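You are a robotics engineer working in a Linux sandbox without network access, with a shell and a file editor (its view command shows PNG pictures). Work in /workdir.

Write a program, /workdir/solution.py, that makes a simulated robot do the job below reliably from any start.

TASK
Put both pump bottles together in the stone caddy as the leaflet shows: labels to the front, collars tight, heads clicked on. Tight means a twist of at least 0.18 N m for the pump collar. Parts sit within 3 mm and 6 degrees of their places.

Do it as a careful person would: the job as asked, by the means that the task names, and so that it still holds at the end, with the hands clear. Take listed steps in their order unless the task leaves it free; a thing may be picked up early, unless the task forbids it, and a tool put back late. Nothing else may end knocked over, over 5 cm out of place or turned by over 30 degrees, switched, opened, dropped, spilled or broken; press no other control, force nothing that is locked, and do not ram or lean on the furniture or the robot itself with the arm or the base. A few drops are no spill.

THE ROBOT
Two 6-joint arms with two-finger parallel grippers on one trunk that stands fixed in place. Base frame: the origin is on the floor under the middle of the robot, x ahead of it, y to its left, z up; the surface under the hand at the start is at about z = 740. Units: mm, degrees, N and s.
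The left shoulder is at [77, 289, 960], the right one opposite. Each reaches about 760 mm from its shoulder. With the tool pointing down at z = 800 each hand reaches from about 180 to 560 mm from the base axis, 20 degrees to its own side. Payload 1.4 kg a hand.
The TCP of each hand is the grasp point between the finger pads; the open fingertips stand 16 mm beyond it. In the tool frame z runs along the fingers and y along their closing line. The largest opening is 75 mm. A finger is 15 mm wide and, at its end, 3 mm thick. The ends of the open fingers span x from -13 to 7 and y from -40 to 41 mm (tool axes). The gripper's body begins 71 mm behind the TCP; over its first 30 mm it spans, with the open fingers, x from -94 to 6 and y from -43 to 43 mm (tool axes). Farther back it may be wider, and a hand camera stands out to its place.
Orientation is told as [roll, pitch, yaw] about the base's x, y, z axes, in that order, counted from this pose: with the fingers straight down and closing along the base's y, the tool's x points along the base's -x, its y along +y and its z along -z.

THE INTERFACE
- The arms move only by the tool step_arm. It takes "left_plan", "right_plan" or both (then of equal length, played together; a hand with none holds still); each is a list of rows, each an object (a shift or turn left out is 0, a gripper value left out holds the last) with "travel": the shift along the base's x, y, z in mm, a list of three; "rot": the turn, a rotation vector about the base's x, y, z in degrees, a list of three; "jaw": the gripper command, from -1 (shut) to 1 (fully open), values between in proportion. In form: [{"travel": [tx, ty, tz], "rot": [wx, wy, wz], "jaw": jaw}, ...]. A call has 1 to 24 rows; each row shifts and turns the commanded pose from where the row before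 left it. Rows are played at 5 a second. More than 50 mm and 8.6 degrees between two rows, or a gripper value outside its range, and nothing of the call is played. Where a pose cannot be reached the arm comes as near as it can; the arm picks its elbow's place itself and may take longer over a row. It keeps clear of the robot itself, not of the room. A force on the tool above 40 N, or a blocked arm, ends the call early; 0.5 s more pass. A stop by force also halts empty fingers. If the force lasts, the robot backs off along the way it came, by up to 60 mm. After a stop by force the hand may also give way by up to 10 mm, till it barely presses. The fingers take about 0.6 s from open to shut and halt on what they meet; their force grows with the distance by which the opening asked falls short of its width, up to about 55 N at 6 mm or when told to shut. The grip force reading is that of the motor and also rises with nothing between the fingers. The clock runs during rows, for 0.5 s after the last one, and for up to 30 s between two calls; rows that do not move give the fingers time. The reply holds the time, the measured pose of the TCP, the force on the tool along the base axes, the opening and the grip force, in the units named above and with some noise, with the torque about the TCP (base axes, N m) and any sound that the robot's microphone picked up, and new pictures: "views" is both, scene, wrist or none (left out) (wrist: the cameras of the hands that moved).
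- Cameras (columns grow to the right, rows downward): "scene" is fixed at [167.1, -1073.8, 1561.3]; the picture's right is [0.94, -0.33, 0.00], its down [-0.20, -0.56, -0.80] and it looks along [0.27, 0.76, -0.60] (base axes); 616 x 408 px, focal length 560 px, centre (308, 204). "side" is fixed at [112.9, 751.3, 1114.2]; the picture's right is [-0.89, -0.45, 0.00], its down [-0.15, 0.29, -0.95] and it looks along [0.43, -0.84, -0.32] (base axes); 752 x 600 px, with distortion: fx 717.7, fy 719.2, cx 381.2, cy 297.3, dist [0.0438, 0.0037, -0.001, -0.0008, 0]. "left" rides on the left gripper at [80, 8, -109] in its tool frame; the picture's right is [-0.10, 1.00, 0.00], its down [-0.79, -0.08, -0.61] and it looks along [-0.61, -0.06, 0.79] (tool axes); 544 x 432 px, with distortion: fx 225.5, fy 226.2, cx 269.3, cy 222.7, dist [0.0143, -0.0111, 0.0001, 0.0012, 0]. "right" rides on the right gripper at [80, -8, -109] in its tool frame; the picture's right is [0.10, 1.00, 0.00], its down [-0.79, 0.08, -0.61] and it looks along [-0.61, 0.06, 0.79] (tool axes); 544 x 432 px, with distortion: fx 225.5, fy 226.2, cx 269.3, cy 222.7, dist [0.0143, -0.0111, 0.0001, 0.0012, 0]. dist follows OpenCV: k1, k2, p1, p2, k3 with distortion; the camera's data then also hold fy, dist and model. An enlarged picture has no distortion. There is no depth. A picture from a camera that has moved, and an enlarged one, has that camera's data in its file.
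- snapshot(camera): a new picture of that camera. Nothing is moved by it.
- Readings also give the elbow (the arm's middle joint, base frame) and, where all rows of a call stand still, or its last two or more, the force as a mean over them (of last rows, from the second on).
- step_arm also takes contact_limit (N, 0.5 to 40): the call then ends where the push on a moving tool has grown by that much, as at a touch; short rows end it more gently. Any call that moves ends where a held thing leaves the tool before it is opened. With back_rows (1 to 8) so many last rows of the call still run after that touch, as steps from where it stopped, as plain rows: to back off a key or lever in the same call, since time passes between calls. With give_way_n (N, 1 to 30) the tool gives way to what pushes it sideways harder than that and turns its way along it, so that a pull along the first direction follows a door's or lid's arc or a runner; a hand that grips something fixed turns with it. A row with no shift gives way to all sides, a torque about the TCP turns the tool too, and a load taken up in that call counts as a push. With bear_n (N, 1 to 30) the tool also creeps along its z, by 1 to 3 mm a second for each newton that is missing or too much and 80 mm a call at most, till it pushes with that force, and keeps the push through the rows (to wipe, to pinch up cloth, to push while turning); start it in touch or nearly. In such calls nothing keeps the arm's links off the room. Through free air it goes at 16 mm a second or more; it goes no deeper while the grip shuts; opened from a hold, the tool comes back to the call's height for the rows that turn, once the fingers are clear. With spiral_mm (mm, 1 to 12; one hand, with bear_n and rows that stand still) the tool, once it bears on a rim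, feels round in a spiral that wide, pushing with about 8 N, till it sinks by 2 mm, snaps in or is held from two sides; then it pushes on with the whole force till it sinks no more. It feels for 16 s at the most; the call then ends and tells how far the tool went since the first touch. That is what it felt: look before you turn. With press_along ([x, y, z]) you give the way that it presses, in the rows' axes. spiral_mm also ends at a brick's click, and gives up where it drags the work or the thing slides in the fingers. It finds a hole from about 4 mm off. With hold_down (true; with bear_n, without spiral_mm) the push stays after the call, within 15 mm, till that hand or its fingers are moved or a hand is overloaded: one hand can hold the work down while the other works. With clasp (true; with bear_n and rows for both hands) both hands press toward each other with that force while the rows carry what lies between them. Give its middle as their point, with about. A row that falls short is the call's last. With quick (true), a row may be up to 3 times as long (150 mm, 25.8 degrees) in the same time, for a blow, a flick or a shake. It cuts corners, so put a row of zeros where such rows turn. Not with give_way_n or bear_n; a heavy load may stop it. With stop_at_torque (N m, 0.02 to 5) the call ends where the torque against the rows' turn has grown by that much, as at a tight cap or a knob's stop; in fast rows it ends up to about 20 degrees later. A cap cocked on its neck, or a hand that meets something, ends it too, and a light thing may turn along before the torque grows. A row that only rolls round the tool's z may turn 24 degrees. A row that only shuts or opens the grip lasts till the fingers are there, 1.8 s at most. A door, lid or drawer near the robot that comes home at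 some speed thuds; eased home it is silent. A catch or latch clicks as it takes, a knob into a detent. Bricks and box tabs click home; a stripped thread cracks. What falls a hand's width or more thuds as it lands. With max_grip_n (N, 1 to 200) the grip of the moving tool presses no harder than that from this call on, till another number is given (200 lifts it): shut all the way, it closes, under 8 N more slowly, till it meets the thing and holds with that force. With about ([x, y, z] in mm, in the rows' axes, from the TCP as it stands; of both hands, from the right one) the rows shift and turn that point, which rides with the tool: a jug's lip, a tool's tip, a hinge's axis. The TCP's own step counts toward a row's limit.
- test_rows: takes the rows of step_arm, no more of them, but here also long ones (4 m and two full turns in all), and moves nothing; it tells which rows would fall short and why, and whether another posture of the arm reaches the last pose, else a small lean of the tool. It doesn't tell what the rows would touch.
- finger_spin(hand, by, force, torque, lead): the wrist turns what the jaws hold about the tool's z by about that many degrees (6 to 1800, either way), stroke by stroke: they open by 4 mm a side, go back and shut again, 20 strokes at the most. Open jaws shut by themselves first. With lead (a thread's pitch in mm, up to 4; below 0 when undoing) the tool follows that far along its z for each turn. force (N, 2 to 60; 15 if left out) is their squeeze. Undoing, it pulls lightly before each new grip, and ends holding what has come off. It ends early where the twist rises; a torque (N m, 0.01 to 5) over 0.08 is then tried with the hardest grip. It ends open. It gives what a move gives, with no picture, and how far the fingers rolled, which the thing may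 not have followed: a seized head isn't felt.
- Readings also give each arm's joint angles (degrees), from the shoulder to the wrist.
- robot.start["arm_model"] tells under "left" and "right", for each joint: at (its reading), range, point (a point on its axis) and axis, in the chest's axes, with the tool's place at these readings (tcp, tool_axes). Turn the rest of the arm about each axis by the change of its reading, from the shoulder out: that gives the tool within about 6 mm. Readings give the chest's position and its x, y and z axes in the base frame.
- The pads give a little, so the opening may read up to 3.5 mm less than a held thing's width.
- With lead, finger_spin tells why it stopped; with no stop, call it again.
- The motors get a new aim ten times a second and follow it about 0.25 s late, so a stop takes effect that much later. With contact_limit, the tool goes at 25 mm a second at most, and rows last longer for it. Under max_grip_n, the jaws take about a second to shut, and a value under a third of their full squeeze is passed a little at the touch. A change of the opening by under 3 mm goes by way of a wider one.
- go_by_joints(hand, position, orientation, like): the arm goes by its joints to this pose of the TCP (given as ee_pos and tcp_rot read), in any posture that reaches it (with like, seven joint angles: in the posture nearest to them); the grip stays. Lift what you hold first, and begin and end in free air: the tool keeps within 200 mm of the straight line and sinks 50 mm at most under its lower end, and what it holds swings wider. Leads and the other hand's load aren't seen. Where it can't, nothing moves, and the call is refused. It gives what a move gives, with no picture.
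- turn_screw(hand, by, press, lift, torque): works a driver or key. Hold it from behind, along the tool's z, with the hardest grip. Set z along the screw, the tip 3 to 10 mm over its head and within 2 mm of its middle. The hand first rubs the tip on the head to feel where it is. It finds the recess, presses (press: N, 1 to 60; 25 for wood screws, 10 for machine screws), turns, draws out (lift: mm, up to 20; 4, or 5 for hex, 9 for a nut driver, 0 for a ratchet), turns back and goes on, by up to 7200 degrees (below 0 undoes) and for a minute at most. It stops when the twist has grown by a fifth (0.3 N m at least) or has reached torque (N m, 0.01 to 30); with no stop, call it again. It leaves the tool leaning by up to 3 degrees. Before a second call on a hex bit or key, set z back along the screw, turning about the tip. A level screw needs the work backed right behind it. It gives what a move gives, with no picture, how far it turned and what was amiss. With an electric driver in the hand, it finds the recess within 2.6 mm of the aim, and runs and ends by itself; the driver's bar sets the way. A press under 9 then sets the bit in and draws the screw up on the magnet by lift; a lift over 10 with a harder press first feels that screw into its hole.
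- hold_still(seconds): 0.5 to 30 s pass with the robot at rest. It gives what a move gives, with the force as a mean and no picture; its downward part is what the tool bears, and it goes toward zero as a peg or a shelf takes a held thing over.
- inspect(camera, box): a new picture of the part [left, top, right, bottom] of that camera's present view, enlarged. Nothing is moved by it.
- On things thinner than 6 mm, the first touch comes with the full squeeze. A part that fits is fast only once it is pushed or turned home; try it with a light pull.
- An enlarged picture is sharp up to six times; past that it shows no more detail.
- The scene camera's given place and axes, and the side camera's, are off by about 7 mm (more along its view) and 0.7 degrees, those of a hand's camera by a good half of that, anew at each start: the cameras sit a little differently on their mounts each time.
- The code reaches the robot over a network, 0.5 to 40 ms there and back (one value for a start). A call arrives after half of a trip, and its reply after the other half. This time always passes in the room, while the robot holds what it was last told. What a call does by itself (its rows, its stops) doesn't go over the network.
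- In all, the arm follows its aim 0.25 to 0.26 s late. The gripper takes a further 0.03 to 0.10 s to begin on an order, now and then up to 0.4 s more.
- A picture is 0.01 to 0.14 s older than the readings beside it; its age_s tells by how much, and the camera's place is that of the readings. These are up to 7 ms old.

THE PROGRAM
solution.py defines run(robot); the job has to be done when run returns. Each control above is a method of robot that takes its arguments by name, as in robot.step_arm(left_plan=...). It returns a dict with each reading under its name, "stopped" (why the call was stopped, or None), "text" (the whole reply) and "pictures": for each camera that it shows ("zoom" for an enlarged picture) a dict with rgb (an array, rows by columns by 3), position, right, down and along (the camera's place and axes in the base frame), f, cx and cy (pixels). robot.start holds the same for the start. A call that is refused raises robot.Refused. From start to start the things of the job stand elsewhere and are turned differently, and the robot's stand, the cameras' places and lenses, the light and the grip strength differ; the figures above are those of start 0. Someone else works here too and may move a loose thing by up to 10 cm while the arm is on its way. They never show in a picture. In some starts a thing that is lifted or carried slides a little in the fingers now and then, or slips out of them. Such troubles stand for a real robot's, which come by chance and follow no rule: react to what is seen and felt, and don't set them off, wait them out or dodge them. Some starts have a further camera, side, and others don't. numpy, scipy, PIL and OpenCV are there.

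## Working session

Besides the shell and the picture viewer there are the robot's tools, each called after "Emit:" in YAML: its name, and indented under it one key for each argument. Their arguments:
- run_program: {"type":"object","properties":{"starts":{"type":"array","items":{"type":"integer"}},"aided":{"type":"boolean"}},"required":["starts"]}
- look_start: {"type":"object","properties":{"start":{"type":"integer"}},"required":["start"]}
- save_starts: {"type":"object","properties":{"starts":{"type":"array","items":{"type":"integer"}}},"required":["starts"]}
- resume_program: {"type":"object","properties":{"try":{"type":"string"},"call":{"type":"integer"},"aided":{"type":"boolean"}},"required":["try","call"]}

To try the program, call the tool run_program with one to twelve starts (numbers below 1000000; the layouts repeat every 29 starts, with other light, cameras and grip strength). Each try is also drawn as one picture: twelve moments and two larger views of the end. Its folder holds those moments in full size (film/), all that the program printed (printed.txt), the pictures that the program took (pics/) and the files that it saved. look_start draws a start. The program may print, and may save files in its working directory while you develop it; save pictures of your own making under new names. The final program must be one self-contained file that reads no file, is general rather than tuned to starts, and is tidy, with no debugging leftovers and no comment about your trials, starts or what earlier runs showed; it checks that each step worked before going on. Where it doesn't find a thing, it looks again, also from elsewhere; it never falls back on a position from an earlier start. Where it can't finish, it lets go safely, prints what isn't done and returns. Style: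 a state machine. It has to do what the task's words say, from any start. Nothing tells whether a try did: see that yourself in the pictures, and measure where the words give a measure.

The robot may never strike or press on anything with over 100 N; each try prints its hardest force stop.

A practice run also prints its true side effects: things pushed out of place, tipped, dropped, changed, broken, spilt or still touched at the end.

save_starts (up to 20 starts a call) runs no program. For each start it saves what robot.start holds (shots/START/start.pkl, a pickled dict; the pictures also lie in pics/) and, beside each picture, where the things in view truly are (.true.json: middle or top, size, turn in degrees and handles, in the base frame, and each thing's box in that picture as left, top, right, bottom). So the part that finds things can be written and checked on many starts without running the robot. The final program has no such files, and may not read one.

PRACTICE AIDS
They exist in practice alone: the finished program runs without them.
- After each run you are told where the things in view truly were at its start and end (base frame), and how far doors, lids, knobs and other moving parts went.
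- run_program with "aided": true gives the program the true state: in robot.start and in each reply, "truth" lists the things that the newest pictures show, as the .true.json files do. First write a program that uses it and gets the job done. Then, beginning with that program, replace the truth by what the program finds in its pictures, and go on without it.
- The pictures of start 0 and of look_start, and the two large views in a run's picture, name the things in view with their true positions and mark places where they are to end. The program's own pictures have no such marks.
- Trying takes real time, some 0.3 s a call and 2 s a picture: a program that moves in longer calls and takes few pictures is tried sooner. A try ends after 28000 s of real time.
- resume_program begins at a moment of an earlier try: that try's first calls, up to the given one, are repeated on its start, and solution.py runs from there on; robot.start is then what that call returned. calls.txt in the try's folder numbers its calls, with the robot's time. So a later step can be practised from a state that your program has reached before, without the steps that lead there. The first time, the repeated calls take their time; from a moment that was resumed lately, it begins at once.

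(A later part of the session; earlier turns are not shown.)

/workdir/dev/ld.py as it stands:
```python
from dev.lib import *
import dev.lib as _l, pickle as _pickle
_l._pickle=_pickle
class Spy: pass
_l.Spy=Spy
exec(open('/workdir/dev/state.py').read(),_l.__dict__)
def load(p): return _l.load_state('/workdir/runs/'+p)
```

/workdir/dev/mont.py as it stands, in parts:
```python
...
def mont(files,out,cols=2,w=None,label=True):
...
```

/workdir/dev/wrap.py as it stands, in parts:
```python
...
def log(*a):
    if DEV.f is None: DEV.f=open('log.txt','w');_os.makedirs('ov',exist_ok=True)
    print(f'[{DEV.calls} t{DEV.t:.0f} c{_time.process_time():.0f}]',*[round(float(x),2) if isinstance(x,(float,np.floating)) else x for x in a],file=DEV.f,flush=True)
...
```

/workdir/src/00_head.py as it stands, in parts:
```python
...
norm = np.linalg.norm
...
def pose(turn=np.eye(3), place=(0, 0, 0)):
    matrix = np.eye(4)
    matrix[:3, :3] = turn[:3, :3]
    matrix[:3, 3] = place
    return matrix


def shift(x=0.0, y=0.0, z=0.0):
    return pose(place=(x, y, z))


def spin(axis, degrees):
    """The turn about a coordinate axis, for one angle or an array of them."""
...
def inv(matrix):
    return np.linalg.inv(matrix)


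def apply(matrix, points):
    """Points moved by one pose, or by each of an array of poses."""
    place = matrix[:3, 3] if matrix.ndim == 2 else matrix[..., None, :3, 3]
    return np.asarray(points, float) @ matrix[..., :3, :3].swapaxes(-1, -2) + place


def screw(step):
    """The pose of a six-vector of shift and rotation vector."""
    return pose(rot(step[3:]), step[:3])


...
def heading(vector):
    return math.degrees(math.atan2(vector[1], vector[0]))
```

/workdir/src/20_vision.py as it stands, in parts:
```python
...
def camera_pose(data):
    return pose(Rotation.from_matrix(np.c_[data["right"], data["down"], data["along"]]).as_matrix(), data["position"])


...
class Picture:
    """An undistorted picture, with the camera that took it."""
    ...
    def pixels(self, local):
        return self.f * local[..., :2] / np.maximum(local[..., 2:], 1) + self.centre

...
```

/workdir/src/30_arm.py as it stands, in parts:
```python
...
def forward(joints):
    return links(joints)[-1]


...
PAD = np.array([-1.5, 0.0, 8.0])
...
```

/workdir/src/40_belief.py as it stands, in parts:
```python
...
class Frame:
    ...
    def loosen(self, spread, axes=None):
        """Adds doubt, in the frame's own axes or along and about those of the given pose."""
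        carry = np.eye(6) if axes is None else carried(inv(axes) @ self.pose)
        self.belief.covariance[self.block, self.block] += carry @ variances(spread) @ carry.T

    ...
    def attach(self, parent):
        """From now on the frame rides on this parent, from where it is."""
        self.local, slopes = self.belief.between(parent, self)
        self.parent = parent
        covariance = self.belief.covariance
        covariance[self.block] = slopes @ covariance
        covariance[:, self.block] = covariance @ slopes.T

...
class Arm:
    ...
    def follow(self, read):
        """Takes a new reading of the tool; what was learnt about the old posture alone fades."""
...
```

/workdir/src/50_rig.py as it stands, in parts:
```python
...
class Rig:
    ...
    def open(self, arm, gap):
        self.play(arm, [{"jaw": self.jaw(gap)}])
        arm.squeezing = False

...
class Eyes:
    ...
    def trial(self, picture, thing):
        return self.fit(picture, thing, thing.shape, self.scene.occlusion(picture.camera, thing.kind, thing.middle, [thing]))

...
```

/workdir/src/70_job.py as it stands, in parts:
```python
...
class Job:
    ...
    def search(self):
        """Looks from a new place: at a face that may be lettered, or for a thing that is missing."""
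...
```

View /workdir/tmp/a.png

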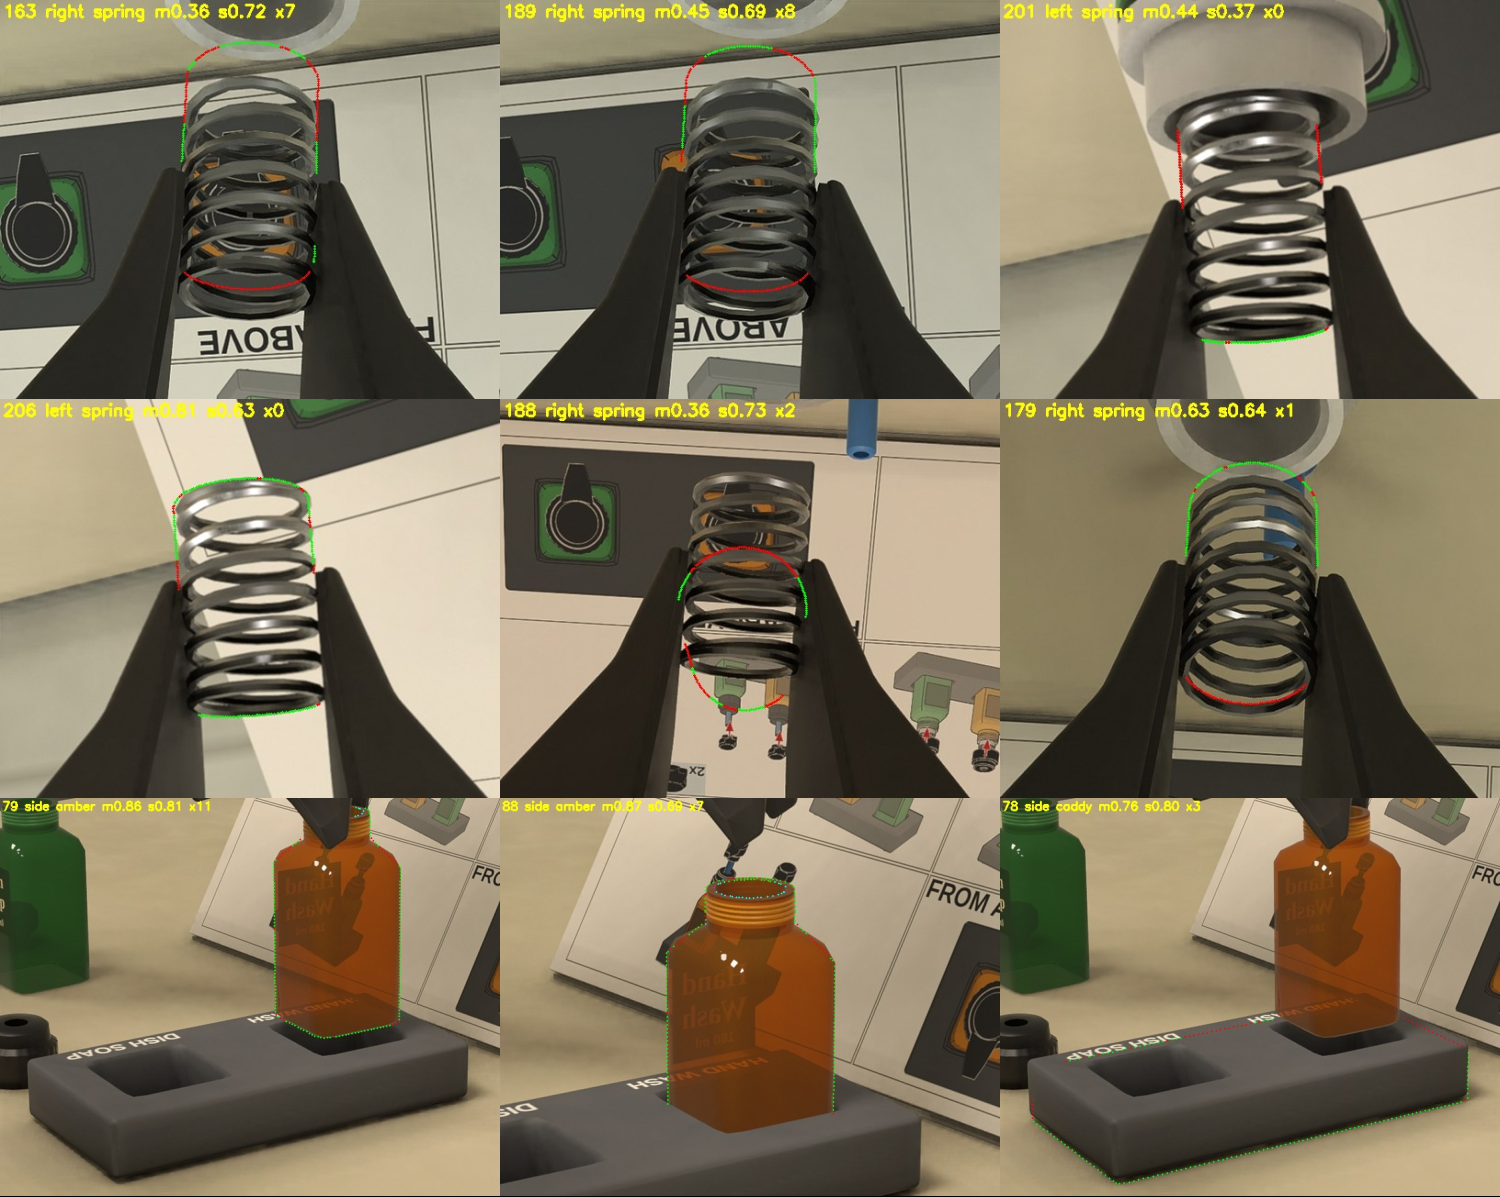

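```bash
cd /workdir && dev/R 024_start4 285 420 'SETB|MOVE|== (ins|conf|car|set)|spring at' | cut -c1-135 | head -70
```

```text
[291 t275 c40] spring at [633.9 37.2 881.2] tilt 0.1 yaw -1.9 TRUE d=[ 1.9 -4.8 0.2] tilt 0 yaw 80.0
[298 t282 c40] spring at [634.3 36.7 880.7] tilt 0.3 yaw -0.8 TRUE d=[ 1.3 -5.3 0.7] tilt 0 yaw 80.0
[304 t287 c41] SETBACK insert the spring is not seen where it should be
[314 t289 c42] spring at [633.6 36.3 904.7] tilt 1.5 yaw -2.0 TRUE d=[ 1.6 -3.7 0.7] tilt 0 yaw 79.0
[314 t289 c42] == carry
[314 t289 c42] MOVE spring green left hold 0 cost 0.67 final True lean 44.04 from [634. 36. 905.] to [635. 38.] pick [-24. 53. 48. 32. 
[314 t289 c42] == carry
[316 t292 c42] spring at [634.4 38.7 900.6] tilt 0.3 yaw 17.7 TRUE d=[ 0.4 -5.3 0.6] tilt 2 yaw 99.0
[316 t292 c42] == insert
[318 t293 c42] SETBACK insert the spring is not seen where it should be
[328 t295 c45] spring at [633.1 37.1 917.2] tilt 2.2 yaw 18.0 TRUE d=[ 0.1 -4.9 1.2] tilt 2 yaw 99.0
[328 t295 c45] == carry
[328 t295 c45] MOVE spring green left hold 0 cost 0.63 final True lean 42.79 from [633. 37. 917.] to [635. 38.] pick [-27. 54. 45. 35. 
[328 t295 c45] == carry
[330 t298 c45] spring at [633.6 38.7 898.7] tilt 5.3 yaw 8.5 TRUE d=[ 0.6 -1.3 1.7] tilt 1 yaw 90.0
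[330 t298 c45] MOVE spring green left hold 0 cost 0.63 final True lean 42.79 from [634. 39. 899.] to [635. 38.] pick [-25. 66. 23. 50. 
[330 t298 c45] == carry
[332 t299 c45] spring at [634.5 39.3 902.5] tilt 6.3 yaw 8.1 TRUE d=[-0.5 -1.7 1.5] tilt 1 yaw 90.0
[332 t299 c45] == insert
[334 t301 c45] spring at [633.1 39.3 895.7] tilt 0.9 yaw 7.8 TRUE d=[-1.9 -3.7 1.7] tilt 7 yaw 90.0
[340 t304 c45] spring at [632.7 36.7 888.5] tilt 0.7 yaw 8.4 TRUE d=[-2.3 -3.3 1.5] tilt 6 yaw 90.0
[347 t311 c45] spring at [633.9 38.1 885.8] tilt 0.9 yaw 7.5 TRUE d=[-2.1 -0.9 1.8] tilt 5 yaw 90.0
[353 t317 c46] spring at [631.5 37.2 886.5] tilt 1.1 yaw 8.2 TRUE d=[-2.5 -2.8 2.5] tilt 6 yaw 91.0
[359 t323 c46] spring at [633.6 37.1 887.8] tilt 1.4 yaw 8.7 TRUE d=[-2.4 -2.9 1.8] tilt 7 yaw 91.0
[365 t328 c46] spring at [633.3 36.4 887.5] tilt 0.3 yaw 8.1 TRUE d=[-2.7 -3.6 1.5] tilt 5 yaw 91.0
[371 t335 c46] SETBACK insert the spring does not go in
[383 t337 c48] spring at [633.4 38.7 895.2] tilt 0.7 yaw 7.8 TRUE d=[-2.6 -2.3 2.2] tilt 6 yaw 91.0
[383 t337 c48] == carry
[383 t337 c49] MOVE spring green left hold 0 cost 2.43 final False lean 47.61 from [633. 39. 895.] to [467. 286.] pick [-26. 49. 63. 17
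[383 t337 c49] == carry
[385 t343 c49] spring at [466.3 285.1 795.8] tilt 1.3 yaw 37.8 TRUE d=[-3.7 0.1 2.8] tilt 5 yaw 120.0
[385 t343 c49] == set_down
[388 t345 c49] spring at [469.4 287.1 760.7] tilt 1.5 yaw 38.6 TRUE d=[-3.6 1.1 3.7] tilt 4 yaw 121.0
[392 t348 c49] spring at [472.9 286.6 753.1] tilt 0.0 yaw 37.9 TRUE d=[-3.1 0.6 0.1] tilt 0 yaw 120.0
[392 t348 c50] MOVE spring green left hold 0 cost 0.69 final True lean 42.0 from [397. 8. 753.] to [633. 39.] pick [-51. 40. 105. 14. -
[394 t352 c50] spring at [397.4 8.1 753.1] tilt 0.0 yaw 36.4 TRUE d=[-0.6 -2.9 0.1] tilt 0 yaw 81.0
[397 t354 c50] spring at [396.6 7.8 753.1] tilt 0.1 yaw 36.5 TRUE d=[-1.4 -3.2 0.1] tilt 0 yaw 81.0
[401 t358 c50] spring at [394.3 5.7 793.4] tilt 3.2 yaw 36.4 TRUE d=[-3.7 -4.3 0.4] tilt 0 yaw 81.0
[401 t358 c50] == carry
[403 t362 c50] spring at [628. 40. 904.6] tilt 0.7 yaw -1.2 TRUE d=[-1. -5. 2.6] tilt 0 yaw 43.0
[403 t362 c50] == insert
[405 t362 c50] spring at [629.5 39.6 894.2] tilt 0.9 yaw -1.6 TRUE d=[-1.5 -2.4 2.2] tilt 1 yaw 43.0
[409 t365 c50] spring at [631.8 39.9 888.9] tilt 0.1 yaw -1.3 TRUE d=[-1.2 -2.1 0.9] tilt 2 yaw 43.0
[417 t375 c51] == confirm
[419 t376 c51] spring at [633.8 41.9 866.4] tilt 1.6 yaw -1.6 TRUE d=[ 2.8 -0.1 23.4] tilt 0 yaw 48.0
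[420 t376 c51] SETBACK confirm the spring does not sit right
```

```bash
cd /workdir; ls runs/024_start4/pics | grep -E '^(31[0-5]|27[0-9])' | tr '\n' ' '; cat > tmp/t10.py <<'EOF'
import cv2,numpy as np
from dev.mont import mont
fs=['runs/024_start4/pics/313_zoom.png','runs/023_start9/pics/075_zoom.png','runs/024_start5/pics/272_zoom.png']
ims=[]
for f in fs:
    im=cv2.imread(f);print(f,None if im is None else im.shape)
    if im is not None: ims.append(cv2.resize(im[60:380,170:380],None,fx=2.4,fy=2.4,interpolation=cv2.INTER_CUBIC))
cv2.imwrite('tmp/a.png',np.hstack(ims))
EOF
python -m tmp.t10
```

```text
271_zoom.json 271_zoom.png 273_zoom.json 273_zoom.png 279_zoom.json 279_zoom.png 313_zoom.json 313_zoom.png 314_zoom.json 314_zoom.png runs/024_start4/pics/313_zoom.png (435, 544, 3)
runs/023_start9/pics/075_zoom.png None
runs/024_start5/pics/272_zoom.png None[ WARN:0@0.023] global loadsave.cpp:275 findDecoder imread_('runs/023_start9/pics/075_zoom.png'): can't open/read file: check file path/integrity
[ WARN:0@0.024] global loadsave.cpp:275 findDecoder imread_('runs/024_start5/pics/272_zoom.png'): can't open/read file: check file path/integrity
```

View /workdir/tmp/a.png

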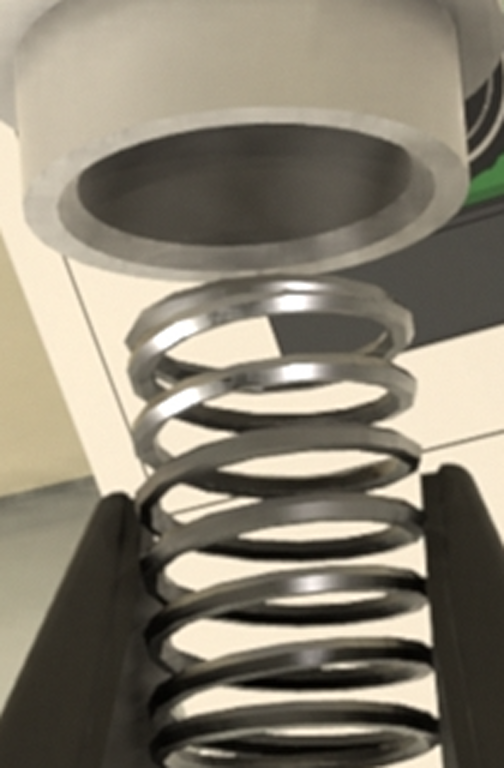

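```bash
cd /workdir && export OMP_NUM_THREADS=1 OPENBLAS_NUM_THREADS=1; cat runs/024_start4/pics/313_zoom.json | head -c 600; echo; cat > dev/springs.py <<'EOF'
"""yields (tag, job, picture, spring, true yaw, stage) around each grasp of a spring"""
from dev.ld import *
import glob,json,re,os
def pic(job,run,n):
    f=f'/workdir/runs/{run}/pics/{n:03d}_zoom'
    if not os.path.exists(f+'.png'): return None
    d=json.load(open(f+'.json'));d['rgb']=cv2.imread(f+'.png')[...,::-1]
    cams=job.scene.fixed_cameras
    c=min(cams,key=lambda c:norm(c.pose[:3,3]-d['position']))
    if norm(c.pose[:3,3]-d['position'])>80:
        c=job.arm.camera;job.arm.follow(camera_pose(d)@inv(job.arm.mount))
    return Picture(c,d)
def cases(limit=3):
    for rd in sorted(glob.glob('/workdir/runs/02[34]_*')):
        run=os.path.basename(rd);log=open(rd+'/log.txt').read();k=0
        for n in sorted(int(os.path.basename(f).split('_')[0]) for f in glob.glob(rd+'/st/*_grasp.pkl')):
            j=load(f'{run}/st/{n}_grasp.pkl');s=j.move.thing
            if s.kind!='spring' or k>=limit: continue
            k+=1;a=j.arm;yaws={int(m[1]):float(m[2]) for m in re.finditer(r'\[(\d+) .*spring at.*TRUE.*yaw (\S+)',log)}
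            read=a.shoulder@forward(a.joints);cnt=0
            for m in range(n-7,n+22):
                if m==n+1: a.follow(read);a.gap=16.5;a.held=s;s.attach(a.tool);s.loosen((0.7,1.5,0.7,2,3,2),a.tool.pose@shift(*PAD))
                if m>n and re.search(rf'\[{m-1} [^\n]*(SETB|MOVE|== conf|== choo)',log): break
                if not re.search(rf'\[{m} [^\n]*fit \d+ \w+ spring',log): continue
                if m<n and re.search(rf'\[({"|".join(map(str,range(m,n)))}) [^\n]*== appr',log): continue
                p=pic(j,run,m)
                if p: yield f'{run[9:]}:{m}',j,p,s,yaws.get(m),('table' if m<=n else 'hand' if p.camera.parent else 'fixed')
EOF
cat > tmp/t10.py <<'EOF'
from dev.springs import *
from dev.mont import mont
from scipy.optimize import minimize
data=[]
for tag,j,p,s,yaw,stage in cases(1):
    fit=j.eyes.trial(p,s)
    if stage!='fixed' and fit.match>.9 and yaw is not None and fit.scale>7:
        P=fit.placed@screw(fit.step);P=P@spin(Z,yaw-heading((p.camera.pose@P)[:3,0]))
        data.append((tag,p,P))
print(len(data))
import pickle;pickle.dump([(t,p.rgb,p.f,p.centre,P) for t,p,P in data],open('tmp/sp.pkl','wb'))
ims=[]
for tag,p,P in data[::3][:6]:
    t=np.linspace(-1,7,400);c=np.c_[7.65*np.cos(2*np.pi*t),7.65*np.sin(2*np.pi*t),.7+np.clip(t,0,6)*4.1]
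    px=p.pixels(apply(P,c));m=px.mean(0);k=2.2
    im=cv2.warpAffine(p.rgb[...,::-1],np.array([[k,0,250-k*m[0]],[0,k,320-k*m[1]]]),(500,640),flags=cv2.INTER_CUBIC)
    cv2.polylines(im,[(k*(px-m)+(250,320)).astype(np.int32)],0,(0,0,255),1);ims.append(im)
mont(ims,'tmp/a.png',3)
EOF
python -m tmp.t10
```

```text
{"position": [511.6, 104.2, 927.5], "right": [0.478, 0.8777, 0.0336], "down": [0.0586, -0.0699, 0.9958], "along": [0.8764, -0.4741, -0.0848], "f": 1023.7, "cx": 305.3, "cy": 376.4, "age_s": 0.031}
0Traceback (most recent call last):
  File "<frozen runpy>", line 203, in _run_module_as_main
  File "<frozen runpy>", line 88, in _run_code
  File "/workdir/tmp/t10.py", line 18, in <module>
    mont(ims,'tmp/a.png',3)
    ~~~~^^^^^^^^^^^^^^^^^^^
  File "/workdir/dev/mont.py", line 11, in mont
    H=max(i.shape[0] for i in ims);W=max(i.shape[1] for i in ims)
ValueError: max() iterable argument is empty
```

View /workdir/tmp/a.png

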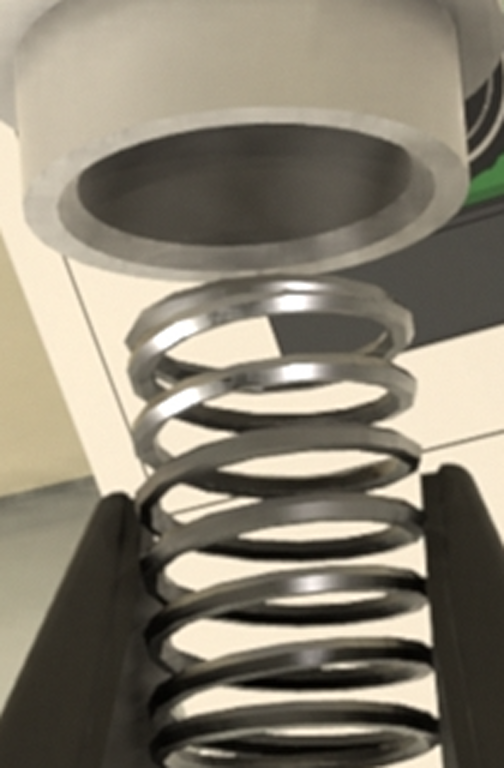

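```bash
cd /workdir && ls runs/024_start4/pics/*.png | xargs -n1 basename | head -50 | tr '\n' ' '; echo; grep -E 'inspect|snapshot' runs/024_start4/calls.txt | head -50 | awk '{printf "%s%s ",$1,substr($4,1,1)}'; ls runs/024_start4/pics/*.png | wc -l;  grep -cE 'inspect|snapshot' runs/024_start4/calls.txt; ls runs/024_start4/pics/*.png | tail -3;  grep -E 'inspect|snapshot' runs/024_start4/calls.txt | tail -3
```

```text
000_left.png 000_right.png 000_scene.png 000_side.png 003_scene.png 004_side.png 005_zoom.png 006_zoom.png 008_zoom.png 009_zoom.png 010_zoom.png 011_zoom.png 012_zoom.png 013_zoom.png 014_zoom.png 015_zoom.png 016_zoom.png 017_zoom.png 018_zoom.png 019_zoom.png 020_zoom.png 021_zoom.png 022_zoom.png 023_zoom.png 024_zoom.png 025_zoom.png 026_zoom.png 027_zoom.png 028_zoom.png 029_zoom.png 030_zoom.png 031_zoom.png 034_left.png 035_zoom.png 036_zoom.png 037_zoom.png 038_zoom.png 039_zoom.png 040_zoom.png 041_zoom.png 042_zoom.png 043_zoom.png 044_zoom.png 045_zoom.png 046_zoom.png 049_left.png 050_zoom.png 051_zoom.png 052_zoom.png 053_zoom.png 
3s 4s 5i 6i 7i 8i 9i 10i 11i 12i 13i 14i 15i 16i 17i 18i 19i 20i 21i 22i 23i 24i 25i 26i 27i 28i 29i 30i 32s 33i 34i 35i 36i 37i 38i 39i 40i 41i 42i 43i 44i 46s 47i 48i 49i 50i 51i 52i 53i 54i 316
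312
runs/024_start4/pics/701_left.png
runs/024_start4/pics/704_right.png
runs/024_start4/pics/705_zoom.png
659 626.3 s snapshot
662 632.8 s snapshot
663 632.9 s inspectxargs: basename: terminated by signal 13
```

```bash
cd /workdir && export OMP_NUM_THREADS=1 OPENBLAS_NUM_THREADS=1; cat > tmp/s.py <<'EOF'
from dev.sub import *
sub('dev/springs.py',"""    f=f'/workdir/runs/{run}/pics/{n:03d}_zoom'
    if not os.path.exists(f+'.png'): return None
""","""    f=picfile(run,n)
    if not f: return None
""")
open('/workdir/dev/ld.py','a').write('''import glob as _glob
@functools.lru_cache
def _picmap(run):
    ns=[int(l.split()[0]) for l in open(f'/workdir/runs/{run}/calls.txt') if 'inspect' in l or 'snapshot' in l]
    fs=sorted((f for f in _glob.glob(f'/workdir/runs/{run}/pics/*.png') if '/000_' not in f),key=lambda f:int(f.split('/')[-1].split('_')[0]))
    return {n:f[:-4] for n,f in zip(ns,fs)}
def picfile(run,n): return _picmap(run).get(n)
''')
EOF
python -m tmp.s; python -m tmp.t10
```

```text
23
```

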